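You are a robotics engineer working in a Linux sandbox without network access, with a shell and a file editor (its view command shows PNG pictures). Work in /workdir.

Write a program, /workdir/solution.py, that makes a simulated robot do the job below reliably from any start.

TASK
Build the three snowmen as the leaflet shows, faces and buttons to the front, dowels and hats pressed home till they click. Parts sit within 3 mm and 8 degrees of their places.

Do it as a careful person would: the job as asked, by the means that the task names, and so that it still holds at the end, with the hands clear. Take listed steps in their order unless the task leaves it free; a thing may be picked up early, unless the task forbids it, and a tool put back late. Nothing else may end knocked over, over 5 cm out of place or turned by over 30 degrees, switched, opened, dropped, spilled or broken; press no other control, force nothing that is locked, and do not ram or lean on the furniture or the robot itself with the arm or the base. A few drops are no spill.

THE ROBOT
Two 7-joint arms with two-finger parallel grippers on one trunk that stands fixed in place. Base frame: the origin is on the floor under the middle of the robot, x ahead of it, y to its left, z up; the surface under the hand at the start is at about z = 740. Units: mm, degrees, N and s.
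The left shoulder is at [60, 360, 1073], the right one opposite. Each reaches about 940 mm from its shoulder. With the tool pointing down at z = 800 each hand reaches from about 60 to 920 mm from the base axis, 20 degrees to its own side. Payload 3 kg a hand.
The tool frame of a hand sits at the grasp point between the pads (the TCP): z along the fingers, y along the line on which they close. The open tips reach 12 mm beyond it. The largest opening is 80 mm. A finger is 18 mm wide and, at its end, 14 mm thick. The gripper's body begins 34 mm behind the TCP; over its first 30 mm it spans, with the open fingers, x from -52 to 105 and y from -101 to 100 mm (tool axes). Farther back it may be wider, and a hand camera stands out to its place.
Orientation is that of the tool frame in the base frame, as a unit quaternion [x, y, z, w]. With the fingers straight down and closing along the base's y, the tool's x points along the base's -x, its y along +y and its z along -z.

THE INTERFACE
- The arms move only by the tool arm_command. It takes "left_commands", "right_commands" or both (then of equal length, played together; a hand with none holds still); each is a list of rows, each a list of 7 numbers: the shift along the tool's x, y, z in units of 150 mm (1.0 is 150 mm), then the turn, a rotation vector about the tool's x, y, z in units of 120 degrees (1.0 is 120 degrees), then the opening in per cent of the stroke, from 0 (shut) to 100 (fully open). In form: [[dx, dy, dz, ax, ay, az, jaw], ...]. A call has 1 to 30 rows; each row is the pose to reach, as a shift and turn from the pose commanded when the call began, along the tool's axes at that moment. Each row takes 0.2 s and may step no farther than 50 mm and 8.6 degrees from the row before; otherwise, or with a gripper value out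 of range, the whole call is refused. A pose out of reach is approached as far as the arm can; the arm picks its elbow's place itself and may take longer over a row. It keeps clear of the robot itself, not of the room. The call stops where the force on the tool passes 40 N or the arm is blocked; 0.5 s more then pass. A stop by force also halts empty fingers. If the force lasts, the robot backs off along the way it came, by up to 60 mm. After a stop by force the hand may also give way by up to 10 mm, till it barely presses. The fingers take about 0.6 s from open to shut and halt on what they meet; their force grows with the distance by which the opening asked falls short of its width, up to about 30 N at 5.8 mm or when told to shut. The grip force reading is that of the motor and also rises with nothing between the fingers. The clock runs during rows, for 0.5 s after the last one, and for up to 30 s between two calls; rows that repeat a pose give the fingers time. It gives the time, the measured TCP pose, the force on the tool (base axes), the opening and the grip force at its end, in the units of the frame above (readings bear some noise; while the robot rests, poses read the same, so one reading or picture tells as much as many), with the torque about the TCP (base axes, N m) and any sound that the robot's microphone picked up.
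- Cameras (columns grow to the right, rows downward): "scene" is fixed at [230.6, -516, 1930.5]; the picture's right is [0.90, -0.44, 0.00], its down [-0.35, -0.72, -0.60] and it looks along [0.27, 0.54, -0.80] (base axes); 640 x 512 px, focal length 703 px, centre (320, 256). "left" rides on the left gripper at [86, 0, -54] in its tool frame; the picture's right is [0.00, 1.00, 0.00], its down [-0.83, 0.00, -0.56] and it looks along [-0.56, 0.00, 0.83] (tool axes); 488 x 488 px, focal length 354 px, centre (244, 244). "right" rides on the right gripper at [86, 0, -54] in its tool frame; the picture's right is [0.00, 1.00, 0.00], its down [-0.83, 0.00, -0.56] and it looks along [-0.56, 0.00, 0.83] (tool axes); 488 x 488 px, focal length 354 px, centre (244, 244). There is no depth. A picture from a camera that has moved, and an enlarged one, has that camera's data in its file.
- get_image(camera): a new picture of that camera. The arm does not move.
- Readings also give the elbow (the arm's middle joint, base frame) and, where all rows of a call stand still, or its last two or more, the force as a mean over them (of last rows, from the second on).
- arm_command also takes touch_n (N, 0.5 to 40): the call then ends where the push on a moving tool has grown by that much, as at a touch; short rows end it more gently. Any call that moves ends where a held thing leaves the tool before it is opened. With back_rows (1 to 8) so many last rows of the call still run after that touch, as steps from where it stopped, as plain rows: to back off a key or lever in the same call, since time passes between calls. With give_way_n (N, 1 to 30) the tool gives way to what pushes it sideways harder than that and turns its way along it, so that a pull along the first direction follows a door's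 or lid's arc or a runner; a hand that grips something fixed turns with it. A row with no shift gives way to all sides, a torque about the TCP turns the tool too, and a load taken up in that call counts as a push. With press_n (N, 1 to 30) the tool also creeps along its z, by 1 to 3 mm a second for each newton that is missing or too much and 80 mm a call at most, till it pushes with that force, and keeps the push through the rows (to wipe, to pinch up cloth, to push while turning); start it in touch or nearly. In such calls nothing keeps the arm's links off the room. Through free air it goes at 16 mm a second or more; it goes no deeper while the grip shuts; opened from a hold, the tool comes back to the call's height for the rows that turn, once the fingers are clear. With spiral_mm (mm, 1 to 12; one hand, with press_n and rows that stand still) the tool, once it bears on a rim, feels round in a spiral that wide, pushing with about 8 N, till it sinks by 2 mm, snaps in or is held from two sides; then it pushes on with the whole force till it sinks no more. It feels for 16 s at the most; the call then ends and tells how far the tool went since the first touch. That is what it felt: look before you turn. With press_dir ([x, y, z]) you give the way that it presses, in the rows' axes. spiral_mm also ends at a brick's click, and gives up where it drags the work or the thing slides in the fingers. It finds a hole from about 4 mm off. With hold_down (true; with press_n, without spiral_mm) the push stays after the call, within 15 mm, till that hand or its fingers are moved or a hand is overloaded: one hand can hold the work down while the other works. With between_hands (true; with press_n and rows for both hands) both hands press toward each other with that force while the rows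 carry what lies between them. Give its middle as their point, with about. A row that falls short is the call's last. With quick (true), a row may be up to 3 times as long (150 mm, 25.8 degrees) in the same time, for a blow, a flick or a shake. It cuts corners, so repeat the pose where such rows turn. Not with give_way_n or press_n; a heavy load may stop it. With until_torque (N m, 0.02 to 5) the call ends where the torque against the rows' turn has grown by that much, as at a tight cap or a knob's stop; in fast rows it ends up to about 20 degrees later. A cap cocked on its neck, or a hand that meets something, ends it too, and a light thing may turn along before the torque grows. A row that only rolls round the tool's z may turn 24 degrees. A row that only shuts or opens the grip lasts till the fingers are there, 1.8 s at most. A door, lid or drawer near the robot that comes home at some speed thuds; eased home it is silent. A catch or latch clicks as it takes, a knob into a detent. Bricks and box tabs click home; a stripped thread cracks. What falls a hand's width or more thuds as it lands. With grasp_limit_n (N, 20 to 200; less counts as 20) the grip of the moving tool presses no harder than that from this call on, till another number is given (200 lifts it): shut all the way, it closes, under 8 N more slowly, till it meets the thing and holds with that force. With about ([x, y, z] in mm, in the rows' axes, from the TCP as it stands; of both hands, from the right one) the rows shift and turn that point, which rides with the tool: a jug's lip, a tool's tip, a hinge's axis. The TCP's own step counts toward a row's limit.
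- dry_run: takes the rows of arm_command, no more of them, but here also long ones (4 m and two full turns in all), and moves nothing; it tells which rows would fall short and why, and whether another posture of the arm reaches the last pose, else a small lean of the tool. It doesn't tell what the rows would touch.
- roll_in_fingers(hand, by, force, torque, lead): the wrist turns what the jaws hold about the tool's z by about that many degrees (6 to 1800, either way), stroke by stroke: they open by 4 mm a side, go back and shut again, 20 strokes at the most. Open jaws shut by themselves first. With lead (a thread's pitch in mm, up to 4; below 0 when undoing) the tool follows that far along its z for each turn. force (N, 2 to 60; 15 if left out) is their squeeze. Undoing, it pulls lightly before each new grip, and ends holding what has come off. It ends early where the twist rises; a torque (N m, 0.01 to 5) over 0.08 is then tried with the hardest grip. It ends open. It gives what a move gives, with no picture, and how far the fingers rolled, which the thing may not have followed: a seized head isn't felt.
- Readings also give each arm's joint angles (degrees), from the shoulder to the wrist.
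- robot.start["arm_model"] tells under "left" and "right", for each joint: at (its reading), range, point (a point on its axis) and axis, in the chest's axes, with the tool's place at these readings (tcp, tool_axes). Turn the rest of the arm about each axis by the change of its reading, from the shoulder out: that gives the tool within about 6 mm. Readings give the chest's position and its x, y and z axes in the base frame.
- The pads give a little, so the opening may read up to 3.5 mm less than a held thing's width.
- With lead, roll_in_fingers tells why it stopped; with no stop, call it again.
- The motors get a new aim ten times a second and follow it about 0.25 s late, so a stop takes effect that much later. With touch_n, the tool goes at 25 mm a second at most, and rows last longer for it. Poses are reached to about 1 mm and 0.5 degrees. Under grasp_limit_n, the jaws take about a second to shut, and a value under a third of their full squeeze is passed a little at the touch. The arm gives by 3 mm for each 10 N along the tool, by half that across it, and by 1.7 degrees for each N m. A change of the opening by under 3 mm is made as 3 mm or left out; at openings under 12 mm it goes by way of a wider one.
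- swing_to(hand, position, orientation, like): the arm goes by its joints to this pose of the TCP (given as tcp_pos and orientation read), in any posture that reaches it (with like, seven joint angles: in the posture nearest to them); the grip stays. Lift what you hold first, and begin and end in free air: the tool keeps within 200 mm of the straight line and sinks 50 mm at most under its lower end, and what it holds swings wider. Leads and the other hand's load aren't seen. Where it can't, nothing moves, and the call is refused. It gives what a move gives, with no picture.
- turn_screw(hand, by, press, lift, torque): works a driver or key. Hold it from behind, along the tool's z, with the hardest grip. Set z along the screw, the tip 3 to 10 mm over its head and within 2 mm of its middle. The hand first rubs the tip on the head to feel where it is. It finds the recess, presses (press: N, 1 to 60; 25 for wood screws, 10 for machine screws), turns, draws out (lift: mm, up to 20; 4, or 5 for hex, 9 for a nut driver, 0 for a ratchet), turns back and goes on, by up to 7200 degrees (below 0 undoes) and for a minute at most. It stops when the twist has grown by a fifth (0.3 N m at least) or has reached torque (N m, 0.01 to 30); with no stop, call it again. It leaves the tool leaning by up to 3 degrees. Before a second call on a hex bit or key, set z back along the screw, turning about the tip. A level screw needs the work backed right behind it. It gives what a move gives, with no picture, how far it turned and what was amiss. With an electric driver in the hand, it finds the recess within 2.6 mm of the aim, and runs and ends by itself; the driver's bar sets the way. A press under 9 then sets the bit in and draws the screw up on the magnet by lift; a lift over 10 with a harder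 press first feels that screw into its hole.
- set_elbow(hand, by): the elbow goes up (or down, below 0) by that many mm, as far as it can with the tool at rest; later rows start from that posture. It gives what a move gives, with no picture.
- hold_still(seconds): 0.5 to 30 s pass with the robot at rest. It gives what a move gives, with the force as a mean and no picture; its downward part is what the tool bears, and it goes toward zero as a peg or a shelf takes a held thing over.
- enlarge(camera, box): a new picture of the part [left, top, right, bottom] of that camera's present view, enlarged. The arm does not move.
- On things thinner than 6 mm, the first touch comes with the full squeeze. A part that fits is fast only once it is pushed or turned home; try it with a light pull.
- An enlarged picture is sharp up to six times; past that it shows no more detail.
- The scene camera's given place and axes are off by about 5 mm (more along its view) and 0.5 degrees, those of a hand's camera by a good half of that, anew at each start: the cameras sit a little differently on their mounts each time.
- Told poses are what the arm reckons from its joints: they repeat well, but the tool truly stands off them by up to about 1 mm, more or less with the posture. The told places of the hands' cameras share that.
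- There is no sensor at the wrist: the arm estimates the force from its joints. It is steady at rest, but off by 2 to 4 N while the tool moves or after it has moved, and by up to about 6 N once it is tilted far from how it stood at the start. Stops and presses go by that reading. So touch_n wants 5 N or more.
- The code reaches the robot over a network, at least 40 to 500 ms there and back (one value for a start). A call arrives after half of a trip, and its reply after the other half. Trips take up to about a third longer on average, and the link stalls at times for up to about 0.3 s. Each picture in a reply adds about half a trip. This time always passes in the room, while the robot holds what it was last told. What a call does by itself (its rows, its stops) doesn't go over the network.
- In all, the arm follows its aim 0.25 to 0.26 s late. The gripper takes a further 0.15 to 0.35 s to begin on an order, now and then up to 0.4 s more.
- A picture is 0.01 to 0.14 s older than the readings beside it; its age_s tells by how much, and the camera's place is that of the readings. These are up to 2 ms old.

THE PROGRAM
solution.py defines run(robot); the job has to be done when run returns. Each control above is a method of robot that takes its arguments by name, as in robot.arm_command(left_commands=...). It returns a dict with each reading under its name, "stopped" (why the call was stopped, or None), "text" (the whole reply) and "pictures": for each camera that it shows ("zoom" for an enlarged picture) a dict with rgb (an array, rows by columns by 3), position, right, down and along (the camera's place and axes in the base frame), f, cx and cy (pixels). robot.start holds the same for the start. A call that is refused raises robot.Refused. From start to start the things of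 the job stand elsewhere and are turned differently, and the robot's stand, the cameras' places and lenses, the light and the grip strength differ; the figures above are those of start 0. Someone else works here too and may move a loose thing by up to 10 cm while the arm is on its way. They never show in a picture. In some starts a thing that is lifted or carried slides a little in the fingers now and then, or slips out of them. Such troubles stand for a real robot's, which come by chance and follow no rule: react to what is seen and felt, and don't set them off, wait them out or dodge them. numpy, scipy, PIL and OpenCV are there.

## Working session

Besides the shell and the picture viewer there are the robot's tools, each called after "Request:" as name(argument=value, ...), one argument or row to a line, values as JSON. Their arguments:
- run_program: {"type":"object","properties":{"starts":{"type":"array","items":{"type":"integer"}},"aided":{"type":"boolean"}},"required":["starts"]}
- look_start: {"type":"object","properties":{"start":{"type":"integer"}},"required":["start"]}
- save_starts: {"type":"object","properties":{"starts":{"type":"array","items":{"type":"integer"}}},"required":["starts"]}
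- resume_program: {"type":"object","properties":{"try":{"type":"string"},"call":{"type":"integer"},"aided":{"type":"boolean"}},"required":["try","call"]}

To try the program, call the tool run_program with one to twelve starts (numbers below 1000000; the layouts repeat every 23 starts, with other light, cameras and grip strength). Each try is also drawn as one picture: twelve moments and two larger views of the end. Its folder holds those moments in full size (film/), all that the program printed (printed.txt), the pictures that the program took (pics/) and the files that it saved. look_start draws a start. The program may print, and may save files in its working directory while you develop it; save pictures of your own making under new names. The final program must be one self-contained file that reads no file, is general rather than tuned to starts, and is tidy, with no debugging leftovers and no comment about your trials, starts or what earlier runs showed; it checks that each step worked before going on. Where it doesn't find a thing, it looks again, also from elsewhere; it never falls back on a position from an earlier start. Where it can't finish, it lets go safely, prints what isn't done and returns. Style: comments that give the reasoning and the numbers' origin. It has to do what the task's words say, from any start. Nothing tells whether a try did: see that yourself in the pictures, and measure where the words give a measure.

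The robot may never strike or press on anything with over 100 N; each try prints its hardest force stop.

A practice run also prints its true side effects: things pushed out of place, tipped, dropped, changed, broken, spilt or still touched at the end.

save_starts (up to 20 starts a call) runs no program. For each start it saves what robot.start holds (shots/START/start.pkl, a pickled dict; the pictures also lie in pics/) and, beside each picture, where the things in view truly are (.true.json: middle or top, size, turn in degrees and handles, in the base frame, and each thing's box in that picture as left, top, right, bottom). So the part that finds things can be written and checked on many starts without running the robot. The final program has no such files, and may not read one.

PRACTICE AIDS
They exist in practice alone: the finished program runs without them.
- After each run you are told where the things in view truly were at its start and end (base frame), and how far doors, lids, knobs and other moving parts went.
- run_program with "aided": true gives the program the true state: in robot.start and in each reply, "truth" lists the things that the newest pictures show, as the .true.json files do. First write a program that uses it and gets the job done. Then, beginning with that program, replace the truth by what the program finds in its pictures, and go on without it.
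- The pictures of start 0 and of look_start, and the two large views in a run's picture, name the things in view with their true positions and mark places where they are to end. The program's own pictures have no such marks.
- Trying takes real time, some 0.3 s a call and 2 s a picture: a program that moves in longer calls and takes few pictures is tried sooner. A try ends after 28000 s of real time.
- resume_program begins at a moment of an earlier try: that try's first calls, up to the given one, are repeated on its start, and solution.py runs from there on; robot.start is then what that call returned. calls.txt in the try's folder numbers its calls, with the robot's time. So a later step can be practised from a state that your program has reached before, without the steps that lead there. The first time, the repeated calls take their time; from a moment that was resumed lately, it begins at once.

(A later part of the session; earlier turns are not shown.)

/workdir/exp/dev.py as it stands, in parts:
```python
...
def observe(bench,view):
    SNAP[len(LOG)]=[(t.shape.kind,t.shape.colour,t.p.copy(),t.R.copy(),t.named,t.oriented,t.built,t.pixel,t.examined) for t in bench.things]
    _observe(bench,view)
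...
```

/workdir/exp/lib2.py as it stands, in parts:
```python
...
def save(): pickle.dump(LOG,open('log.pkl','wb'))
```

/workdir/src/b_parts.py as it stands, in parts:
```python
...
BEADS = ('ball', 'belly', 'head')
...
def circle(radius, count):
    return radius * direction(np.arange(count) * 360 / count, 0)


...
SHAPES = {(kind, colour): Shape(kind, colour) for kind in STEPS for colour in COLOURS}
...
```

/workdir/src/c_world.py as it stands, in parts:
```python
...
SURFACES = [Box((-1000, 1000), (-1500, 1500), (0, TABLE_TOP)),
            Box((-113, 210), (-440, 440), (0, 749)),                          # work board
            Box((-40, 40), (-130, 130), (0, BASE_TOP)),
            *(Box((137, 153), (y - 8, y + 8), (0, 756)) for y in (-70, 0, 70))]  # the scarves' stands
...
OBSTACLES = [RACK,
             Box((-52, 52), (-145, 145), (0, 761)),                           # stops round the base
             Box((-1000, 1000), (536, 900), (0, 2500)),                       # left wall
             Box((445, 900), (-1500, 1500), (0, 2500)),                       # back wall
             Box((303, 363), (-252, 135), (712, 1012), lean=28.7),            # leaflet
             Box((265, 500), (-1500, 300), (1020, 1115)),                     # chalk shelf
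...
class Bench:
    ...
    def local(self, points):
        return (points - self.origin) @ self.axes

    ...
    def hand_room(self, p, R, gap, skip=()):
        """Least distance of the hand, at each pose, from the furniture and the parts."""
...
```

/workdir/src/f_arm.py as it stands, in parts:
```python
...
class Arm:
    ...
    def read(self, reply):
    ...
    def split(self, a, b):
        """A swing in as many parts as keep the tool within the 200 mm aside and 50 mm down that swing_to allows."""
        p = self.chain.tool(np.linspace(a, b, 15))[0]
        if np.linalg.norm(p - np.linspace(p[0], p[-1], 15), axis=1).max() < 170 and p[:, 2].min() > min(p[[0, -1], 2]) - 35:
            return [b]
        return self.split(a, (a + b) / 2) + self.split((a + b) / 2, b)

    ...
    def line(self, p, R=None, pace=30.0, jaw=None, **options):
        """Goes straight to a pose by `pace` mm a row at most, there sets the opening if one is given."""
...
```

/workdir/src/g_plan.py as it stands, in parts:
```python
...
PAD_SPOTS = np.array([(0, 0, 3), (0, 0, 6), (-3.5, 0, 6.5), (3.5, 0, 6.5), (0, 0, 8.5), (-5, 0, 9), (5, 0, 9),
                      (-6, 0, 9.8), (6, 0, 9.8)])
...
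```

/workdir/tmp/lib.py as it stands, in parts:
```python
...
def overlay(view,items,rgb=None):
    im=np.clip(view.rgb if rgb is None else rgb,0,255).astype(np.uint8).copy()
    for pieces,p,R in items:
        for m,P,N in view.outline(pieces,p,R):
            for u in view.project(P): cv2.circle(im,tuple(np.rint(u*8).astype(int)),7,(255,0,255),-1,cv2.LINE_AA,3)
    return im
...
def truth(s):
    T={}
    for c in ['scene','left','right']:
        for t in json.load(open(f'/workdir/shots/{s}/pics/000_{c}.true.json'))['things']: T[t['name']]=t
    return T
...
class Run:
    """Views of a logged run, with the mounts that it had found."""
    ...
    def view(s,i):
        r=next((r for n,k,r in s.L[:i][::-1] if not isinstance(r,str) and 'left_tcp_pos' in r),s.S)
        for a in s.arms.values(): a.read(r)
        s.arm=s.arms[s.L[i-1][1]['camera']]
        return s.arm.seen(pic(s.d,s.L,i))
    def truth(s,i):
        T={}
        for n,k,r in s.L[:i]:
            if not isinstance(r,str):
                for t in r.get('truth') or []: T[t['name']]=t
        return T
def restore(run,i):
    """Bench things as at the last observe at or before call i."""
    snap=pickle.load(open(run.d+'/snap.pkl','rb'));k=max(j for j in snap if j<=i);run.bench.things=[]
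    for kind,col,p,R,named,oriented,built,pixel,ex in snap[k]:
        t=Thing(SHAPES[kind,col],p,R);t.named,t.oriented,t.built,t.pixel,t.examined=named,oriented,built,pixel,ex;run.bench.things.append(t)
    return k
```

```bash
cd /workdir; cat src/d_vision.py; cat exp/dev.py; cat tmp/t16.py; cat tmp/lib.py
```

```text
# ---------------------------------------------------------------- pictures

# Tones as (log red/green, log blue/green), which shade changes little; lit and shaded samples of each.
TONES = {
    'white': [(0.04, -0.06), (0.09, -0.16), (-0.07, -0.06)],
    'wood': [(0.18, -0.36), (0.25, -0.50), (0.33, -0.66), (0.37, -0.43), (0.47, -0.55), (0.30, -0.30)],
    'mat': [(-0.41, -0.22), (-0.48, -0.02), (-0.27, -0.16)],
    'red': [(0.55, -0.04), (0.75, -0.05), (0.95, -0.15), (0.72, -0.22)],
    'green': [(-0.28, -0.43), (-0.22, -0.65), (-0.40, -0.55), (-0.17, -0.36)],
    'blue': [(-0.30, 0.35), (-0.16, 0.20), (-0.45, 0.50)],
    'orange': [(0.60, -0.72), (0.75, -0.70), (0.72, -0.95)],
}


def sample(image, uv):
    """The image's values at pixel positions (..., 2), interpolated."""
    flat = np.ascontiguousarray(uv.reshape(-1, uv.shape[-2], 2), np.float32)
    values = cv2.remap(image, flat, None, cv2.INTER_LINEAR, borderMode=cv2.BORDER_REPLICATE)
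    return values.reshape(uv.shape[:-1] + image.shape[2:])


class View:
    """A picture, its camera, and what each pixel seems to be made of."""

    def __init__(self, picture, mount=np.zeros(6), white=np.full(3, 200.0)):
        self.f = picture['f']
        self.centre = np.array([picture['cx'], picture['cy']]) - 0.5
        self.told = np.array(picture['position']), Rotation.from_matrix(
            np.column_stack([picture['right'], picture['down'], picture['along']])).as_matrix()
        self.remount(mount)
        self.rgb = cv2.GaussianBlur(picture['rgb'].astype(np.float32), (0, 0), 0.9) * np.float32(200 / white)
        self.size = np.array(self.rgb.shape[1::-1])
        self.robot = np.zeros(self.rgb.shape[:2], np.uint8)      # pixels that the robot hides
        self.hide(np.zeros((0, 4)))
        log = np.log(self.rgb + 2)
        a, b = log[..., 0] - log[..., 1], log[..., 2] - log[..., 1]
        apart = {name: np.min([(a - ta) ** 2 + (b - tb) ** 2 for ta, tb in tones], axis=0)
                 for name, tones in TONES.items()}
        nearest = np.min(list(apart.values()), axis=0)
        like = {name: np.exp((nearest - d) / 0.02) for name, d in apart.items()}
        total = sum(like.values())
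        self.share = {name: value / total for name, value in like.items()}
        # Black parts read 25 to 60 where the white fingers read 200; shaded beads and wood are brighter.
        self.light = log.max(axis=2)
        dark = 1 / (1 + np.exp((self.light - np.log(62)) / 0.13))
        self.share['black'] = dark * (1 - sum(self.share[name] for name in COLOURS))
        self.share['white'] *= 1 - dark

    def remount(self, mount):
        """Applies the mount's error: a shift (mm) and a turn (degrees) in the camera's own axes."""
        position, axes = self.told
        self.eye = position + axes @ mount[:3]
        self.axes = axes @ Rotation.from_rotvec(mount[3:], degrees=True).as_matrix()

    def project(self, points):
        local = (points - self.eye) @ self.axes
        return self.centre + self.f * local[..., :2] / np.maximum(local[..., 2:], 1)

    def ray(self, uv):
        uv = (np.asarray(uv, float) - self.centre) / self.f
        return unit(np.concatenate([uv, np.ones_like(uv[..., :1])], axis=-1) @ self.axes.T)

    def at_height(self, uv, z):
        ray = self.ray(uv)
        return self.eye + ray * (z - self.eye[2]) / np.minimum(ray[..., 2:], -1e-3)

    def pixel(self, point):
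        """Size of a pixel (mm) at that point."""
        return (point - self.eye) @ self.axes[:, 2] / self.f

    def discs(self, image, balls, values):
        """Fills the outlines of spheres, the nearer ones last."""
        local = (balls[:, :3] - self.eye) @ self.axes
        distance = np.linalg.norm(local, axis=1)
        for i in np.argsort(-distance):
            if local[i, 2] > max(balls[i, 3], 0.3 * distance[i]):
                radius = self.f * balls[i, 3] * distance[i] / local[i, 2] ** 2
                middle = np.rint(self.project(balls[i, :3])).astype(int).tolist()
                cv2.circle(image, middle, int(radius + 1), float(values[i]), -1)

    def hide(self, balls):
        """From now on, what lies behind these spheres counts as hidden."""
        self.front = np.full(self.robot.shape, np.inf, np.float32)
        self.discs(self.front, balls, np.linalg.norm(balls[:, :3] - self.eye, axis=1) - 0.7 * balls[:, 3])
        self.front[self.robot > 0] = 0

    def shows(self, points):
        """Which points fall in the picture and aren't hidden."""
        uv = np.rint(self.project(points)).astype(int)
        inside = ((uv >= 1) & (uv < self.size - 1)).all(axis=-1)
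        uv = np.clip(uv, 0, self.size - 1)
        return inside & (self.front[uv[..., 1], uv[..., 0]] > np.linalg.norm(points - self.eye, axis=-1))

    def blobs(self, material, within=True):
        """The patches of a material, each as an array of its pixels' positions."""
        count, labels, stats, _ = cv2.connectedComponentsWithStats(
            ((self.share[material] > 0.5) & (self.robot == 0) & within).astype(np.uint8))
        return [np.argwhere(labels[top:top + rows, left:left + columns] == label)[:, ::-1] + (left, top)
                for label, (left, top, columns, rows, area) in enumerate(stats) if label and area >= 6]

    def paint(self, image, points, value):
        """Fills the convex outline of the points; returns the indices of its corners."""
        uv = np.clip(self.project(points), -5000, 5000).astype(np.float32)
        corners = cv2.convexHull(uv, returnPoints=False)[:, 0]
        cv2.fillConvexPoly(image, np.rint(uv[corners] * 8).astype(np.int32), value, shift=3)
        return corners

    def draw(self, pieces, p, R):
        """The pieces from far to near, a picture of their numbers (from 1), and their outlines in space."""
        eye = R[:, 2] @ (self.eye - p)
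        pieces = sorted(pieces, key=lambda piece: -abs(eye - np.clip(eye, *piece.span)))
        labels, loops = np.zeros_like(self.robot), []
        for label, piece in enumerate(pieces, 1):
            points = p + piece.points @ R.T
            corners = self.paint(labels, points, label)
            loops.append(points[np.append(corners, corners[0])])
        return pieces, labels, loops

    def match(self, pieces, p, R):
        """How much of the part is in sight, and how much of that has the part's colours (0 to 1 each)."""
        pieces, labels, _ = self.draw(pieces, p, R)
        shown, shares = [], []
        for label, piece in enumerate(pieces, 1):
            if piece.material:
                points = p + piece.points @ R.T
                shown.append(self.shows(points).mean())
                share = self.share[piece.material][
                    (labels == label) & (self.front > np.linalg.norm(points.mean(axis=0) - self.eye))]
                # The root of the area gives a small piece, such as a hat's band, its say.
                shares.append((share.sum() / max(len(share), 1), np.sqrt(len(share)) + 1e-6))
        return np.mean(shown), np.average([share for share, _ in shares], weights=[size for _, size in shares])

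    def outline(self, pieces, p, R, count=64):
        """Per piece: its material, points on its visible outline, and their outward normals across the view."""
        pieces, labels, loops = self.draw(pieces, p, R)
        materials = np.array(['nothing'] + [str(piece.material) for piece in pieces])
        step = max(0.6, 1.5 * self.pixel(p))
        for label, (piece, loop) in enumerate(zip(pieces, loops), 1):
            run = np.append(0, np.cumsum(np.linalg.norm(np.diff(self.project(loop), axis=0), axis=1)))
            at = (np.arange(count)[:, None] + [0.5, 0.3, 0.7]) * run[-1] / count
            points, before, after = np.stack([np.interp(at.T, run, column) for column in loop.T], axis=-1)
            normals = unit(np.cross(after - before, points - self.eye))
            normals *= np.sign(np.sum(normals * (points - loop.mean(axis=0))))
            sides = points + np.array([-step, step])[:, None, None] * normals
            uv = np.clip(np.rint(self.project(sides)).astype(int), 0, self.size - 1)
            inner, outer = labels[uv[..., 1], uv[..., 0]]
            keep = self.shows(sides).all(axis=0) & (inner == label) & (materials[outer] != materials[label])
            if keep.any():
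                yield piece.material, points[keep], normals[keep]

    def edges(self, material, points, normals, reach):
        """How far along each normal the picture's edge lies, and how clear it is (0 to 1).

        An edge counts where the material ends; bare wood on wood has only its step in brightness.
        """
        pixel = self.pixel(points.mean(axis=0))
        reach = max(reach, 2.5 * pixel)
        step = max(0.7 * pixel, reach / 16)
        n = int(np.ceil(reach / step))
        offsets = np.arange(-n - 3, n + 4) * step
        uv = self.project(points[:, None] + offsets[:, None] * normals[:, None])
        rgb = sample(self.rgb, uv)
        slope = np.linalg.norm(rgb[:, 2:] - rgb[:, :-2], axis=2)
        if material is None:
            wide = np.linalg.norm(rgb[:, 5:-1] - rgb[:, 1:-5], axis=2) / (rgb[:, 3:-3].mean(axis=2) + 20)
            clear = np.clip(wide / 0.2, 0, 1)
        else:
            share = sample(self.share[material], uv)
            clear = np.clip((share[:, :-6] - share[:, 6:]) / 0.5, 0, 1)
        score = clear * np.sqrt(slope[:, 2:-2]) * np.exp(-0.7 * (offsets[3:-3] / reach) ** 2)
        best, rows = score.argmax(axis=1), np.arange(len(points))
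        near = slope[rows[:, None], best[:, None] + np.arange(5)]
        near = (near - near.min(axis=1, keepdims=True)) ** 2 + 1e-6
        return offsets[best + 3] + step * (near @ np.arange(-2, 3)) / near.sum(axis=1), clear[rows, best]


Fit = namedtuple('Fit', 'p R support swell')


def fit(pieces, p, R, views, reach=4.0, slack=(50, 50, 50), slack_axes=np.eye(3), tilt_slack=0.01,
        pivot=0.0, swell_slack=0.2):
    """Moves a part from pose (p, R) till its outline lies on the pictures' edges.

    The slacks tell how far the start is to be trusted: the place of the point `pivot` mm up its axis
    (mm along slack_axes), its tilt (degrees) and its size (mm). Returns the pose, the share of the
    outline that the pictures bear out, and by how much the outline is wider than the part's.
    """
    anchor, axis0, swell, support = p + pivot * R[:, 2], R[:, 2], 0.0, 0.0
    for reach in reach * np.array([1, 0.7, 0.45, 0.3, 0.2]):
        rows, wanted, weights, good = [], [], [], []
        for view in views:
            tolerance = max(0.4, view.pixel(p))
            for material, points, normals in view.outline(pieces, p, R):
                offsets, clear = view.edges(material, points + swell * normals, normals, max(reach, 1.0))
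                rows.append(np.column_stack([normals, np.radians(np.cross(points - p, normals)), 1 + 0 * clear]))
                wanted.append(offsets)
                weights.append(clear ** 2 * (0.4 / tolerance) ** 2)
                good.append(clear * (np.abs(offsets) < 1.5 * tolerance))
        if sum(map(len, rows)) < 12:
            return Fit(p, R, 0.0, 0.0)
        rows, wanted, weights = np.vstack(rows), np.concatenate(wanted), np.concatenate(weights)
        support = np.concatenate(good).mean()
        # The trust in the start, as further equations in the shift, the turn and the swell.
        prior = np.zeros((8, 7))
        prior[:3, :6] = slack_axes.T @ np.hstack([np.eye(3), np.radians(np.cross(np.eye(3), pivot * R[:, 2]).T)])
        prior[3:7, 3:], prior[7, 3:6] = np.eye(4), R[:, 2]
        pull = np.r_[(anchor - p - pivot * R[:, 2]) @ slack_axes, np.degrees(np.cross(R[:, 2], axis0)), -swell, 0]
        trust = 1 / np.r_[slack, [tilt_slack] * 3, swell_slack, 0.1]
        prior, pull, change = prior * trust[:, None], pull * trust, np.zeros(7)
        for scale in np.maximum(np.array([1, 0.5, 0.25, 0.25]) * reach, 0.7):
            # Errors along an outline are alike, so a point counts as one of 0.7 mm, not of 0.1 mm.
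            w = weights / (1 + ((wanted - rows @ change) / scale) ** 2) ** 2 / 0.7 ** 2
            change = np.linalg.solve(rows.T @ (w[:, None] * rows) + prior.T @ prior,
                                     rows.T @ (w * wanted) + prior.T @ pull)
        p, swell = p + change[:3], swell + change[6]
        R = Rotation.from_rotvec(change[3:6], degrees=True).as_matrix() @ R
    return Fit(p, R, support, swell)

# ---- development wrapper
import pickle, traceback, time
np.set_printoptions(suppress=True,precision=1,linewidth=200)
LOG=[];LIMIT=[1700,12]
class Spy:
    def __init__(s,r): s.r=r; s.start=r.start; s.Refused=r.Refused; s.t=0; s.truth={}; s.note(r.start)
    def note(s,r):
        for t in r.get('truth') or []: s.truth[t['name']]=t
    def __getattr__(s,n):
        def f(**k):
            if s.t>LIMIT[0] or sum('TROUBLE' in l for l in DEV)>LIMIT[1]: raise RuntimeError('dev limit')
            try: r=getattr(s.r,n)(**k)
            except s.Refused as e:
                LOG.append((n,k,str(e))); note('   call',len(LOG),'REFUSED',e); raise
            s.t=r.get('t',s.t); s.note(r)
            LOG.append((n,k,dict(r,pictures={c:{a:b for a,b in p.items() if a!='rgb'} for c,p in (r.get('pictures') or {}).items()})))
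            ex=[l for l in r['text'].split('\n') if l.startswith('heard')]
            if r.get('stopped') or ex: note('   call',len(LOG),n,'stopped:',(r.get('stopped') or '')[:60],ex)
            return r
        return f
DEV=[]
def note(*a):
    s=' '.join(str(x) for x in a); DEV.append(s)
def wrap(cls,name,after=None):
    old=getattr(cls,name)
    def new(self,*a,**k):
        n0=len(LOG)
        try: r=old(self,*a,**k)
        except Trouble as e:
            note(f'[{n0}-{len(LOG)}] t{self.robot.t:.0f}',name,'TROUBLE',e); raise
        note(f'[{n0}-{len(LOG)}] t{self.robot.t:.0f}',name,after(self,r,*a,**k) if after else ''); return r
    setattr(cls,name,new)
def lean(R): return [int(round(x)) for x in(np.degrees(np.arctan2(R[1,0],R[0,0])),np.degrees(np.arctan2(R[2,0],-R[2,2])),90-angle(R[2],Y))]
def desc(j,t):
    s=f"{t.shape.name}{'' if t.named else '?'}{'' if t.oriented else '~'} {t.p} tilt {angle(t.R[:,2],Z):.1f} yaw {(np.degrees(np.arctan2(t.R[1,0],t.R[0,0]))+270)%360-180:.1f}"
    for n,x in j.robot.truth.items():
        w=n.split()
        if w[0]==t.shape.colour and t.shape.kind in w: s+=f" | T {x['centre']} {x['tilt']} {x['yaw']}"
    return s
wrap(Job,'calibrate',lambda j,r,a:f'{a.mount.round(2).tolist()} {j.bench.origin} {j.bench.axes[1,0]*57.3:.2f} white {a.white}')
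wrap(Job,'survey',lambda j,r,*a:'; '.join(f"{t.shape.name}{j.bench.local(t.p).round().astype(int).tolist()}" for t in j.bench.things if not t.built))
wrap(Job,'examine',lambda j,r,t:desc(j,t)+('' if t in j.bench.things else ' removed'))
wrap(Job,'grasp',lambda j,r,a,t,p:f'{t.shape.name} {a.side} {p.destination.__name__} cost {p.cost:.0f} {lean(p.pick.R)} hold {a.hold[0]} w {a.width}/{p.width}')
wrap(Job,'gauge_hold',lambda j,r,a,*x,**k:f'hold {a.hold[0]} axis {a.hold[1][:,2].round(3).tolist()} w {a.width} tool {lean(a.R)}')
wrap(Job,'sight_guide',lambda j,r,a,p:f'{r[0]} {r[1].round(3).tolist()}')
wrap(Job,'set_down',lambda j,r,a,g:'')
wrap(Job,'release',lambda j,r,*a:desc(j,r))
wrap(Job,'enter');wrap(Job,'lift');wrap(Job,'settle',lambda j,r,*a:f'clicked {r}')
wrap(Job,'inspect',lambda j,r,t,a:desc(j,t)+f' high {t.p[2]-j.bench.seat(t.shape)[0][2]:.1f} {r}')
wrap(Job,'approach',lambda j,r,*a:f'cost {r.cost:.1f}')
wrap(Job,'lean_of',lambda j,r,t,a:desc(j,t)+f' lean {r:.1f}')
wrap(Job,'build',lambda j,r,s:f'{s.name} {r}')
SNAP={}
_observe=observe
def observe(bench,view):
    SNAP[len(LOG)]=[(t.shape.kind,t.shape.colour,t.p.copy(),t.R.copy(),t.named,t.oriented,t.built,t.pixel,t.examined) for t in bench.things]
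    _observe(bench,view)
_run=run
def run(robot):
    try: _run(Spy(robot))
    except Exception: print(traceback.format_exc()[-300:])
    finally:
        pickle.dump((dict(robot.start,pictures={c:{a:b for a,b in p.items() if a!='rgb'} for c,p in robot.start['pictures'].items()}),LOG),open('log.pkl','wb')); pickle.dump(SNAP,open('snap.pkl','wb')); open('dev.txt','w').write('\n'.join(DEV)+'\n')
exec(open('/workdir/tmp/lib.py').read())
class Fake:
    def __init__(s,k): s.start=start(k)
def world(k,rng):
    r=Fake(k);b=Bench();L,R=Arm(r,'left',b),Arm(r,'right',b);L.other,R.other=R,L;T=truth(k)
    for col,dy in(('red',0),('green',-70),('blue',70)):
        if f'{col} scarf ring' in T: o=np.array(T[f'{col} scarf ring']['centre'])*[1,1,0]-[145,dy+.5,0]
    b.origin=o;th={}
    for n,t in T.items():
        w=n.split()
        if w[2] in BEADS:
            s=SHAPES[w[2],w[0]];Rr=turn(Z,t['yaw']-90)@turn(Y,t['tilt'])@turn(Z,rng.uniform(0,360) if 0<t['tilt']<180 else 0)
            p=np.array(t['centre']);p[2]=b.ground(p)+s.stand(Rr);x=Thing(s,p,Rr);x.named=x.oriented=True;th[s]=x
    for c,y,ys,h in zip(COLOURS,(-319.5,-379.5,-259.5),(0,-70,70),((15,-360),(-5,-210),(15,-285))):
        s=SHAPES['dowel',c];th[s]=Thing(s,b.point(145,y,753-s.low),np.eye(3))
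        s=SHAPES['scarf',c];th[s]=Thing(s,b.point(145,ys,760),np.eye(3))
        s=SHAPES['hat',c];th[s]=Thing(s,b.point(*h,749-s.low),np.eye(3))
    b.things=list(th.values())
    for a,p in((L,(400,480,1050.)),(R,(480,-300,1050.))):
        a.park=a.postures(np.array([p]),hand_axes(180,0)[None])[0][0];put(a,a.park)
    return b,L,R,th
def put(a,q): a.q=q;(a.p,),(a.R,)=a.chain.tool(q)
def lean(R): return [int(round(x)) for x in(np.degrees(np.arctan2(R[1,0],R[0,0])),np.degrees(np.arctan2(R[2,0],-R[2,2])),90-angle(R[2],Y))]
if __name__=='__main__':
  V=len(sys.argv)==2
  for k in map(int,sys.argv[1:]):
    b,L,R,th=world(k,np.random.default_rng(k));t0=time.time();out=[]
    for kind in STEPS:
        for c in COLOURS:
            s=SHAPES[kind,c]
            if s not in th:
                x=Thing(s,*b.seat(s));x.named=x.oriented=x.built=True;b.things.append(x);out.append('-');continue
            x=th[s];a=L if b.local(x.p)[1]>-140 else R;put(a.other,a.other.park);tag=''
            for it in range(5):
                t=time.time();P=plan_move(a,x)
                if P is None: tag+='X';break
                try: n1=len(a.route(P.pick.posture))
                except Trouble: n1=0;tag+='r'
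                put(a,P.pick.posture);a.held=x;a.hold=P.hold.p,P.hold.R;a.jaw=a.width=P.width
                h=Holds(P.hold.p[None],P.hold.R[None],0)
                ch=P.destination(a,x,h,P.gap).best()
                try: n2=len(a.route(ch.posture))
                except Trouble: n2=0;tag+='R'
                if V: print(s.name,P.destination.__name__,'cost %.1f'%P.cost,'tilt',round(angle(x.R[:,2],Z)),lean(P.pick.R),P.hold.p.round(1),'->',lean(ch.R),b.local(ch.p).round(),'%.1f'%ch.cost,'room %.1f %.1f'%(b.hand_room(P.pick.p[None],P.pick.R[None],P.gap)[0],b.hand_room(ch.p[None],ch.R[None],P.gap,[x])[0]),n1,n2,'%.1fs'%(time.time()-t))
                put(a,ch.posture);a.held=None;a.jaw=a.width=80;x.p,x.R=ch.p+ch.R@P.hold.p,ch.R@P.hold.R
                if P.destination is on_its_seat: x.built=True;tag+='%d'%P.cost;break
                x.moves+=1;tag+='s'
            out.append(tag)
    print(k,' '.join(out),'%.0fs'%(time.time()-t0),flush=True)
import pickle,json,sys,time,glob
for _f in sorted(glob.glob('/workdir/src/*.py')): exec(compile(open(_f).read(),_f,'exec'))
from PIL import Image
np.set_printoptions(suppress=True,precision=2,linewidth=200)
def overlay(view,items,rgb=None):
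    im=np.clip(view.rgb if rgb is None else rgb,0,255).astype(np.uint8).copy()
    for pieces,p,R in items:
        for m,P,N in view.outline(pieces,p,R):
            for u in view.project(P): cv2.circle(im,tuple(np.rint(u*8).astype(int)),7,(255,0,255),-1,cv2.LINE_AA,3)
    return im
def montage(ims,n,path='/workdir/tmp/g.png',size=None):
    if size: ims=[cv2.resize(i,(size,size),interpolation=cv2.INTER_AREA) for i in ims]
    ims=list(ims)+[ims[0]*0]*(-len(ims)%n)
    Image.fromarray(np.vstack([np.hstack(ims[i:i+n]) for i in range(0,len(ims),n)])).save(path)
def truth(s):
    T={}
    for c in ['scene','left','right']:
        for t in json.load(open(f'/workdir/shots/{s}/pics/000_{c}.true.json'))['things']: T[t['name']]=t
    return T
def start(s): return pickle.load(open(f'/workdir/shots/{s}/start.pkl','rb'))
def logview(l,mount=np.zeros(6),white=np.full(3,185.)):
    h=l['cam'];r=l['read'];p=np.array(r[h+'_tcp_pos']);R=Rotation.from_quat(r[h+'_orientation']).as_matrix()
    v=View(dict(l,position=p+R@CAMERA_PLACE),mount,white)
    for box in fingers(r[h+'_grip_width']):
        v.paint(v.robot,p+(box.middle+(box.grid()-box.middle)*(1+1.2/box.half))@R.T,1)
    v.hide(np.zeros((0,4)));v.tool=p,R
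    return v
exec(open('/workdir/tmp/rp.py').read())
import re
class Run:
    """Views of a logged run, with the mounts that it had found."""
    def __init__(s,run):
        s.d,s.S,s.L=load(run);s.start=s.S;s.bench=b=Bench();s.arms={h:Arm(s,h,b) for h in('left','right')}
        s.arms['left'].other,s.arms['right'].other=s.arms['right'],s.arms['left']
        for h,l in zip(('left','right'),[l for l in open(s.d+'/dev.txt') if ' calibrate [' in l]):
            m=re.search(r'calibrate (\[.*?\]) \[(.*?)\] (\S+)',l);s.arms[h].mount=np.array(eval(m[1]));b.origin=np.array(m[2].split(),float);b.axes=turn(Z,float(m[3]))
    def view(s,i):
        r=next((r for n,k,r in s.L[:i][::-1] if not isinstance(r,str) and 'left_tcp_pos' in r),s.S)
        for a in s.arms.values(): a.read(r)
        s.arm=s.arms[s.L[i-1][1]['camera']]
        return s.arm.seen(pic(s.d,s.L,i))
    def truth(s,i):
        T={}
        for n,k,r in s.L[:i]:
            if not isinstance(r,str):
                for t in r.get('truth') or []: T[t['name']]=t
        return T
def restore(run,i):
    """Bench things as at the last observe at or before call i."""
    snap=pickle.load(open(run.d+'/snap.pkl','rb'));k=max(j for j in snap if j<=i);run.bench.things=[]
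    for kind,col,p,R,named,oriented,built,pixel,ex in snap[k]:
        t=Thing(SHAPES[kind,col],p,R);t.named,t.oriented,t.built,t.pixel,t.examined=named,oriented,built,pixel,ex;run.bench.things.append(t)
    return k
```

```bash
cd /workdir; ls runs | tail -12; cat tmp/dv.sh; cut -c1-230 runs/014_start21/dev.txt | grep -v -E "gauge_hold|approach|sight_guide| lift| enter" | sed -n 1,90p
```

```text
012_start4
012_start9
013_start18
013_start3
014_start0
014_start1
014_start11
014_start15
014_start21
014_start22
014_start4
014_start7
#!/bin/bash
# dv.sh run pattern-from [n]
grep -v survey /workdir/runs/$1/dev.txt | awk -v p="$2" 'f||$0~p{f=1;print}' | grep -v "lift $\|approach cost\| enter $\|set_down $\|survey\|clicked False" | sed 's/arm_command stopped: stopped in//; s/the force on the tool change.\?//; s/  */ /g' | cut -c1-175 | head -${3:-60}
[5-14] t15 calibrate [-1.92, 0.57, 2.41, 0.31, 0.08, -0.15] [600.1 124.2   0. ] -0.34 white [198. 201. 196.]
[14-16] t18 survey green ball[-111, 290, 771]; red ball[32, 466, 766]; green belly[117, 294, 766]; blue belly[33, 273, 764]; blue belly[56, 337, 764]; blue head[-94, 391, 761]
[16-18] t20 survey green ball[-111, 290, 771]; red ball[33, 467, 766]; green belly[118, 295, 766]; blue belly[34, 274, 764]; blue belly[57, 338, 764]; blue head[-94, 391, 761]; blue ball[80, 196, 767]; blue ball[124, 500, 758]
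[18-20] t23 survey green ball[-111, 290, 771]; red ball[33, 467, 766]; green belly[119, 295, 766]; blue belly[35, 274, 764]; blue belly[57, 338, 764]; blue head[-94, 391, 761]; blue ball[81, 196, 767]; blue ball[124, 500, 758]; re
[20-29] t39 calibrate [-0.44, -2.42, 4.57, 0.07, 0.36, 0.03] [600.5 124.3   0. ] 0.22 white [204. 202. 193.]
[29-31] t41 survey green ball[-108, 291, 771]; red ball[37, 467, 766]; green belly[122, 294, 766]; blue belly[37, 274, 764]; blue belly[60, 337, 764]; blue head[-90, 392, 761]; blue ball[83, 195, 767]; blue ball[128, 498, 758]; re
[31-31] t41 examine red dowel [ 745.6 -193.8  892. ] tilt 1.0 yaw 90.0 | T [745.0, -194.0, 830.0] 0 -90.0
[31-36] t52 grasp red dowel right on_its_seat cost 3 [108, 17, 1] hold [-0.2  0.   3.5] w 7.4/8.0
   call 46 arm_command stopped: stopped in row 14 (right hand): the force on the tool change ['heard: snap']
[47-49] t70 release red dowel [599.3 210.1 893.6] tilt 0.4 yaw 30.1 | T [598.0, 211.0, 832.0] 1 -78.0
[44-49] t70 settle clicked True
[31-49] t70 build red dowel True
[49-49] t70 examine green dowel [ 745.8 -256.1  874. ] tilt 0.2 yaw 90.0 | T [745.0, -254.0, 822.0] 0 -90.0
[49-55] t82 grasp green dowel right on_its_seat cost 2 [112, 6, 0] hold [-0.6  0.   2.7] w 7.4/8.0
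   call 64 arm_command stopped: stopped in row 14 (right hand): the force on the tool change ['heard: snap']
[65-67] t97 release green dowel [600.  120.5 875.6] tilt 0.2 yaw 45.1 | T [599.0, 121.0, 823.0] 1 -68.0
[62-67] t97 settle clicked True
[49-67] t97 build green dowel True
[67-67] t97 examine blue dowel [ 745.4 -134.7  857. ] tilt 0.8 yaw 90.0 | T [745.0, -134.0, 814.0] 0 -90.0
[67-72] t110 grasp blue dowel right on_its_seat cost 1 [126, -1, 1] hold [0.4 0.  3.4] w 7.4/8.0
   call 81 arm_command stopped: stopped in row 13 (right hand): the force on the tool change ['heard: snap']
[82-84] t126 release blue dowel [599.8  37.3 859.3] tilt 0.2 yaw 45.2 | T [599.0, 38.0, 815.0] 2 -81.0
[79-84] t126 settle clicked True
[67-84] t126 build blue dowel True
[84-98] t145 examine red ball?~ [634.4 591.6 764.6] tilt 0.0 yaw 90.0 | T [634.0, 592.0, 765.0] 0 -155.0
[98-103] t156 grasp red ball left on_the_table cost 4 [-75, -12, 0] hold [-0.1  0.   2.7] w 53.8/55.0
   call 108 arm_command stopped: stopped in row 2 (left hand): the force on the tool changed  []
[108-110] t167 release red ball?~ [420.6 144.2 764.5] tilt 0.1 yaw 15.2 | T [421.0, 145.0, 765.0] 0 130.0
[104-110] t167 set_down 
[110-114] t175 examine red ball [420.7 144.5 764.6] tilt 0.0 yaw 131.5 | T [421.0, 145.0, 765.0] 0 130.0
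[114-117] t182 grasp TROUBLE something is in the way of the fingers
[117-122] t192 grasp red ball left on_its_seat cost 11 [109, 39, -9] hold [0.2 0.  5.8] w 53.4/55.0
[129-131] t211 release red ball [600.2 210.7 794.2] tilt 0.1 yaw -89.8 | T [600.0, 211.0, 794.0] 0 -91.0
[128-131] t211 settle clicked False
[131-134] t215 inspect red ball [600.2 210.8 794.5] tilt 0.0 yaw -91.0 | T [600.0, 211.0, 794.0] 0 -91.0 high 0.0 None
[84-134] t215 build red ball True
[134-139] t222 examine green ball [491.2 415.2 770.1] tilt 0.0 yaw 64.0 | T [491.0, 415.0, 770.0] 0 65.0
[139-145] t236 grasp green ball left on_its_seat cost 21 [159, 57, 0] hold [-3.7  0.   6.2] w 46.1/47.0
[152-154] t257 release green ball [600.3 120.9 790.6] tilt 0.3 yaw -90.1 | T [601.0, 121.0, 790.0] 0 -89.0
[151-154] t257 settle clicked False
[154-157] t261 inspect green ball [600.5 120.8 790.9] tilt 0.0 yaw -89.0 | T [601.0, 121.0, 790.0] 0 -89.0 high 0.0 None
[134-157] t261 build green ball True
[157-162] t270 examine blue ball [681.1 319.7 767.1] tilt 0.0 yaw 152.0 | T [681.0, 320.0, 767.0] 0 151.0
[162-167] t284 grasp blue ball left on_its_seat cost 11 [-103, 39, 0] hold [-0.1  0.   6.1] w 37.4/39.0
[174-176] t306 release blue ball [600.7  37.4 786.8] tilt 0.1 yaw -89.9 | T [601.0, 37.0, 787.0] 0 -91.0
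[173-176] t306 settle clicked False
[176-178] t309 inspect blue ball [600.9  37.8 787.4] tilt 0.0 yaw -91.0 | T [601.0, 37.0, 787.0] 0 -91.0 high 0.0 None
[157-178] t309 build blue ball True
[178-180] t311 examine red belly [364.7 166.1 762.9] tilt 38.6 yaw -92.7 | T [365.0, 166.0, 762.0] 41 -100.0
[180-186] t324 grasp red belly left on_its_seat cost 16 [-23, 12, -1] hold [-0.5  0.   3.1] w 43.2/45.0
   call 188 REFUSED it found no way there; nothing moved
   call 189 REFUSED it found no way there; nothing moved
   call 190 REFUSED it found no way there; nothing moved
   call 191 REFUSED it found no way there; nothing moved
   call 195 arm_command stopped: stopped in row 2 (left hand): the force on the tool changed  []
[195-197] t337 release red belly [419.7 124.1 760.1] tilt 0.5 yaw -45.2 | T [420.0, 124.0, 760.0] 0 -45.0
[192-197] t337 set_down 
[197-199] t339 examine red belly [420.4 123.5 760.2] tilt 0.0 yaw -45.5 | T [420.0, 124.0, 760.0] 0 -45.0
[199-204] t351 grasp red belly left on_its_seat cost 10 [-1, 45, 0] hold [0.4 0.  2.9] w 43.2/45.0
   call 210 arm_command stopped: stopped in row 16 (left hand): the force on the tool changed []
[210-212] t370 release red belly [599.6 210.4 838.6] tilt 0.2 yaw -89.9 | T [599.0, 210.0, 839.0] 0 -90.0
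[209-212] t370 settle clicked False
[212-215] t375 inspect red belly [600.2 210.8 839. ] tilt 0.0 yaw -89.5 | T [599.0, 210.0, 839.0] 0 -90.0 high 0.0 None
[178-215] t375 build red belly True
[215-220] t382 examine red head [719.6 418.4 765.5] tilt 0.0 yaw 36.0 | T [722.0, 414.0, 765.0] 0 37.0
[220-232] t395 examine blue ball?~ [725.4 623.3 757.7] tilt 0.0 yaw 90.0 | T [601.0, 37.0, 787.0] 0 -91.0
   call 236 arm_command stopped: stopped in row 1 (left hand): the force on the tool changed  []
   call 237 arm_command stopped: stopped in row 1 (left hand): the force on the tool changed  []
   call 238 arm_command stopped: stopped in row 1 (left hand): the force on the tool changed  []
[232-240] t407 grasp TROUBLE the hand met something
[240-243] t411 inspect green belly?~ [600.5 120.8 828.7] tilt 0.0 yaw -89.8 | T [725.0, 623.0, 757.0] 180 -18.0 high 0.0 it is not on its snowman
[243-250] t418 examine blue ball?~ [725.8 623.  758.1] tilt 0.0 yaw 90.0 | T [601.0, 37.0, 787.0] 0 -91.0 removed
[250-253] t424 survey red head[120, 294, 765]; blue belly[37, 274, 764]; blue belly[58, 338, 764]; blue head[-90, 392, 761]; red scarf[145, 1, 760]; green scarf[145, -68, 760]; blue scarf[145, 71, 760]; blue hat[13, -230, 755]; bl
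[253-255] t426 survey red head[120, 294, 765]; blue belly[35, 273, 764]; blue belly[58, 337, 764]; blue head[-91, 392, 761]; red scarf[145, 1, 760]; green scarf[145, -68, 760]; blue scarf[145, 71, 760]; blue hat[13, -230, 755]; bl
[255-257] t428 survey red head[120, 294, 765]; blue belly[36, 274, 764]; blue belly[59, 337, 764]; blue head[-91, 392, 761]; red scarf[145, 1, 760]; green scarf[145, -68, 760]; blue scarf[145, 71, 760]; blue hat[13, -230, 755]; bl
[257-259] t430 survey red head[120, 294, 765]; blue belly[35, 273, 764]; blue belly[59, 336, 764]; blue head[-90, 392, 761]; red scarf[145, 1, 760]; green scarf[145, -68, 760]; blue scarf[145, 71, 760]; blue hat[13, -230, 755]; bl
[259-261] t433 survey red head[120, 294, 765]; blue belly[35, 273, 764]; blue belly[59, 336, 764]; blue head[-90, 392, 761]; red scarf[145, 1, 760]; green scarf[145, -68, 760]; blue scarf[145, 71, 760]; blue hat[13, -230, 755]; bl
[261-263] t436 survey red head[120, 294, 765]; blue belly[35, 273, 764]; blue belly[59, 336, 764]; blue head[-91, 391, 762]; red scarf[145, 1, 760]; green scarf[145, -68, 760]; blue scarf[145, 71, 760]; blue hat[13, -230, 755]; bl
[263-265] t440 survey red head[120, 294, 765]; blue belly[37, 273, 764]; blue belly[59, 336, 764]; blue head[-91, 391, 762]; red scarf[144, 1, 760]; green scarf[143, -69, 760]; blue scarf[145, 71, 760]; blue hat[13, -230, 755]; bl
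[265-267] t444 survey red head[120, 294, 765]; blue belly[37, 273, 764]; blue belly[59, 336, 764]; blue head[-91, 391, 762]; red scarf[144, 1, 760]; green scarf[143, -69, 760]; blue scarf[145, 71, 760]; blue hat[13, -230, 755]; bl
[267-269] t447 survey red head[120, 294, 765]; blue belly[37, 273, 764]; blue belly[59, 336, 764]; blue head[-91, 391, 762]; red scarf[145, 0, 760]; green scarf[144, -70, 760]; blue scarf[145, 71, 760]; blue hat[13, -285, 764]; re
[269-272] t452 survey red head[120, 294, 765]; blue belly[37, 273, 764]; blue belly[59, 336, 764]; blue head[-91, 391, 762]; red scarf[145, 0, 760]; green scarf[144, -70, 760]; blue scarf[145, 71, 760]; blue hat[13, -285, 764]; re
[272-274] t456 survey red head[120, 294, 765]; blue belly[37, 273, 764]; blue belly[59, 336, 764]; blue head[-91, 391, 762]; red scarf[145, 0, 760]; green scarf[144, -69, 760]; blue scarf[145, 71, 760]; blue hat[13, -285, 764]; re
[274-276] t460 survey red head[120, 294, 765]; blue belly[37, 273, 764]; blue belly[59, 336, 764]; blue head[-91, 391, 762]; red scarf[145, 0, 760]; green scarf[144, -69, 760]; blue scarf[145, 71, 760]; blue hat[13, -285, 764]; re
[276-278] t464 survey red head[120, 294, 765]; blue belly[37, 273, 764]; blue belly[59, 336, 764]; blue head[-91, 391, 762]; red scarf[145, 0, 760]; green scarf[144, -69, 760]; blue scarf[145, 71, 760]; blue hat[13, -285, 764]; re
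[278-281] t470 examine blue belly [634.6 397.8 763.3] tilt 0.0 yaw 99.0 | T [635.0, 398.0, 764.0] 0 99.0
[281-285] t476 examine green head [657.6 461.5 763.3] tilt 0.0 yaw -81.5 | T [653.0, 461.0, 763.0] 0 -80.0
[285-297] t491 examine blue ball?~ [725.3 623.4 756.9] tilt 0.0 yaw 90.0 | T [601.0, 37.0, 787.0] 0 -91.0
[297-301] t499 examine blue head [508.7 515.7 761.5] tilt 0.0 yaw -90.0 | T [503.0, 516.0, 761.0] 0 -90.0
   call 303 swing_to stopped: stopped (left hand): the force on the tool passed its limit  []
```

```bash
cd /workdir; cat > tmp/t30.py <<'E'
exec(open('/workdir/tmp/lib.py').read())
r=Run('014_start21');k=restore(r,117);print(k)
b=r.bench
for t in b.things: print(t.shape.name,t.named,t.oriented,t.p,b.local(t.p))
for i in range(113,121):
    n,kk,rr=r.L[i-1]
    print(i,n,rr if isinstance(rr,str) else rr.get('left_tcp_pos'))
T=truth(21)
for n,t in T.items(): print(n,t['centre'],t['tilt'],t['yaw'])
E
python3 tmp/t30.py; grep -n "no longer" -B4 -A4 runs/014_start22/dev.txt | cut -c1-220
```

```text
117
green ball False False [490.91 414.83 770.58] [-108.48  290.95  770.58]
red ball True True [420.69 144.48 764.55] [-179.73   20.87  764.55]
green belly False False [720.91 418.84 765.56] [121.54 294.08 765.56]
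blue belly False False [636.69 398.41 763.81] [ 37.24 273.97 763.81]
blue belly False False [658.84 461.86 763.74] [ 59.64 337.33 763.74]
blue head False False [508.78 515.77 761.42] [-90.21 391.82 761.42]
blue ball False False [682.29 320.02 767.17] [ 82.54 195.4  767.17]
blue ball False False [726.65 623.03 758.24] [128.07 498.24 758.24]
red scarf True True [745.05 125.54 759.99] [144.56   0.68 759.99]
green scarf True True [745.28  57.07 760.02] [144.52 -67.78 760.02]
blue scarf True True [745.53 195.7  760.  ] [145.31  70.84 760.  ]
red dowel True True [600.17 210.77 894.  ] [  0.    86.47 894.  ]
green dowel True True [600.52 120.77 876.  ] [  0.01  -3.53 876.  ]
blue dowel True True [600.85  37.77 859.  ] [  0.02 -86.53 859.  ]
blue hat False True [ 614.48 -105.67  754.86] [  13.1  -230.03  754.86]
blue hat False True [ 614.37 -160.62  764.17] [  12.77 -284.97  764.17]
red hat True True [ 615.15 -234.67  767.54] [  13.28 -359.03  767.54]
113 swing_to [443.5, 230.6, 864.3]
114 enlarge None
115 swing_to [295.4, 154.0, 896.9]
116 swing_to [421.4, 141.1, 824.4]
117 get_image None
118 swing_to [422.6, 141.9, 824.3]
119 get_image None
120 arm_command [422.4, 141.7, 824.1]
red buttoned ball [634.0, 592.0, 765.0] 0 -155.0
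red scarf ring [745.0, 126.0, 760.0] 0 -90.0
red cheeked head [722.0, 414.0, 765.0] 0 37.0
green buttoned ball [491.0, 415.0, 770.0] 0 65.0
green buttoned belly [725.0, 623.0, 757.0] 180 -18.0
green scarf ring [745.0, 56.0, 760.0] 0 -90.0
green cheeked head [653.0, 461.0, 763.0] 0 -80.0
blue buttoned ball [681.0, 320.0, 767.0] 0 151.0
blue buttoned belly [635.0, 398.0, 764.0] 0 99.0
blue scarf ring [745.0, 196.0, 760.0] 0 -90.0
blue cheeked head [503.0, 516.0, 761.0] 0 -90.0
red tipped dowel [745.0, -194.0, 830.0] 0 -90.0
red banded hat [615.0, -234.0, 762.0] 0 -90.0
green tipped dowel [745.0, -254.0, 822.0] 0 -90.0
green banded hat [607.0, -103.0, 761.0] 0 21.0
blue tipped dowel [745.0, -134.0, 814.0] 0 -90.0
59-[125-128] t221 settle clicked False
60-[128-131] t225 inspect red ball [599.3 311.1 794.5] tilt 0.0 yaw -89.0 | T [599.0, 311.0, 794.0] 0 -89.0 high 0.0 None
61-[81-131] t225 build red ball True
62-[131-134] t229 examine green ball [592.8 433.2 770.2] tilt 0.0 yaw -83.5 | T [592.0, 434.0, 770.0] 0 -84.0
63:[134-136] t237 grasp TROUBLE it is no longer where it was
64-[136-139] t242 inspect green ball?~ [599.6 221.1 790.9] tilt 0.0 yaw -89.8 | T [682.0, 411.0, 770.0] 0 -76.0 high 0.0 it is not on its snowman
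65-[139-142] t247 examine red belly [418.7 358.5 760.1] tilt 180.0 yaw 14.3 | T [419.0, 359.0, 760.0] 180 -165.0
66-[142-145] t251 survey red belly[-180, 134, 760]; blue belly[154, 224, 764]; blue head[-101, 327, 761]; red head[37, 463, 757]; blue ball[138, 142, 767]; blue belly[185, 318, 764]; blue ball[272, 215, 758]; red scarf[1
67-[145-148] t256 examine green ball [682.1 410.5 770.1] tilt 0.0 yaw -76.0 | T [682.0, 411.0, 770.0] 0 -76.0
```

```bash
cd /workdir; cat >> tmp/t30.py <<'E'
v=r.view(117);observe(b,v)
print('after')
for t in b.things: print(t.shape.name,t.named,t.oriented,t.p,b.local(t.p))
a=r.arm;print(a.p,a.R)
ball=[t for t in b.things if t.shape.name=='red ball'][0]
for h in PAD_SPOTS[:4]:
    p=ball.p-a.R@h;print(h,b.hand_room(p[None],a.R[None],67))
Image.fromarray(overlay(v,[(t.shape.pieces,t.p,t.R) for t in b.things])).save('tmp/g.png')
E
python3 tmp/t30.py | sed -n '/after/,$p'
```

```text
after
green ball False False [490.91 414.83 770.58] [-108.48  290.95  770.58]
red ball True True [420.5  144.53 764.66] [-179.92   20.92  764.66]
green belly False False [720.91 418.84 765.56] [121.54 294.08 765.56]
blue belly False False [636.69 398.41 763.81] [ 37.24 273.97 763.81]
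blue belly False False [658.84 461.86 763.74] [ 59.64 337.33 763.74]
blue head False False [508.78 515.77 761.42] [-90.21 391.82 761.42]
blue ball False False [682.29 320.02 767.17] [ 82.54 195.4  767.17]
blue ball False False [726.65 623.03 758.24] [128.07 498.24 758.24]
red scarf True True [745.05 125.54 759.99] [144.56   0.68 759.99]
green scarf True True [745.28  57.07 760.02] [144.52 -67.78 760.02]
blue scarf True True [745.53 195.7  760.  ] [145.31  70.84 760.  ]
red dowel True True [600.17 210.77 894.  ] [  0.    86.47 894.  ]
green dowel True True [600.52 120.77 876.  ] [  0.01  -3.53 876.  ]
blue dowel True True [600.85  37.77 859.  ] [  0.02 -86.53 859.  ]
blue hat False True [ 614.48 -105.67  754.86] [  13.1  -230.03  754.86]
blue hat False True [ 614.37 -160.62  764.17] [  12.77 -284.97  764.17]
red hat True True [ 615.15 -234.67  767.54] [  13.28 -359.03  767.54]
green ball False False [364.96 166.33 761.85] [-235.37   42.94  761.85]
[421.4 141.1 824.4] [[ 0.15  0.99 -0.09]
 [ 0.77 -0.06  0.63]
 [ 0.62 -0.16 -0.77]]
[0. 0. 3.] [-9.15]
[0. 0. 6.] [-6.58]
[-3.5  0.   6.5] [-6.14]
[3.5 0.  6.5] [-6.08]
```

```bash
cd /workdir; cat > tmp/t31.py <<'E'
exec(open('/workdir/tmp/lib.py').read())
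im=np.full((1100,900,3),255,np.uint8)
def px(x,y): return int(560-y),int(450-x)
im=np.full((900,1100,3),255,np.uint8)
for bx in SURFACES[1:]+OBSTACLES[:2]+OBSTACLES[4:5]+OBSTACLES[7:8]:
    lo,hi=bx.middle-bx.half,bx.middle+bx.half
    cv2.rectangle(im,px(lo[0],lo[1]),px(hi[0],hi[1]),(150,150,150),1)
cv2.line(im,px(-400,525),px(450,525),(0,0,0),2)
n=0
for k in range(23):
    T=truth(k)
    for col,dy in(('red',0),('green',-70),('blue',70)):
        if f'{col} scarf ring' in T: o=np.array(T[f'{col} scarf ring']['centre'])*[1,1,0]-[145,dy+.5,0]
    m=0
    for nme,t in T.items():
        w=nme.split();p=np.array(t['centre'])-o
        if w[2] in BEADS or w[2]=='hat':
            r=SHAPES[w[2],w[0]].radius;m+=w[2]!='hat'
            cv2.circle(im,px(*p[:2]),int(r),{'red':(255,0,0),'green':(0,160,0),'blue':(0,0,255)}[w[0]],1 if t['tilt']<5 else 2)
            cv2.putText(im,str(k),(px(*p[:2])[0]-8,px(*p[:2])[1]+4),0,0.4,(0,0,0))
    print(k,o[:2],m,end='; ')
Image.fromarray(im).save('tmp/g.png')
E
python3 tmp/t31.py
```

```text
0 [600.  175.5] 9; 1 [650.  175.5] 9; 2 [600.  175.5] 9; 3 [600.  125.5] 9; 4 [650.  125.5] 9; 5 [650.  175.5] 9; 6 [650.  225.5] 9; 7 [650.  225.5] 9; 8 [600.  125.5] 9; 9 [650.  125.5] 9; 10 [650.  175.5] 9; 11 [600.  125.5] 9; 12 [650.  125.5] 9; 13 [650.  125.5] 9; 14 [650.  175.5] 9; 15 [600.  125.5] 9; 16 [650.  175.5] 9; 17 [650.  125.5] 9; 18 [600.  175.5] 9; 19 [650.  125.5] 9; 20 [600.  175.5] 9; 21 [600.  125.5] 8; 22 [600.  225.5] 9; 
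```

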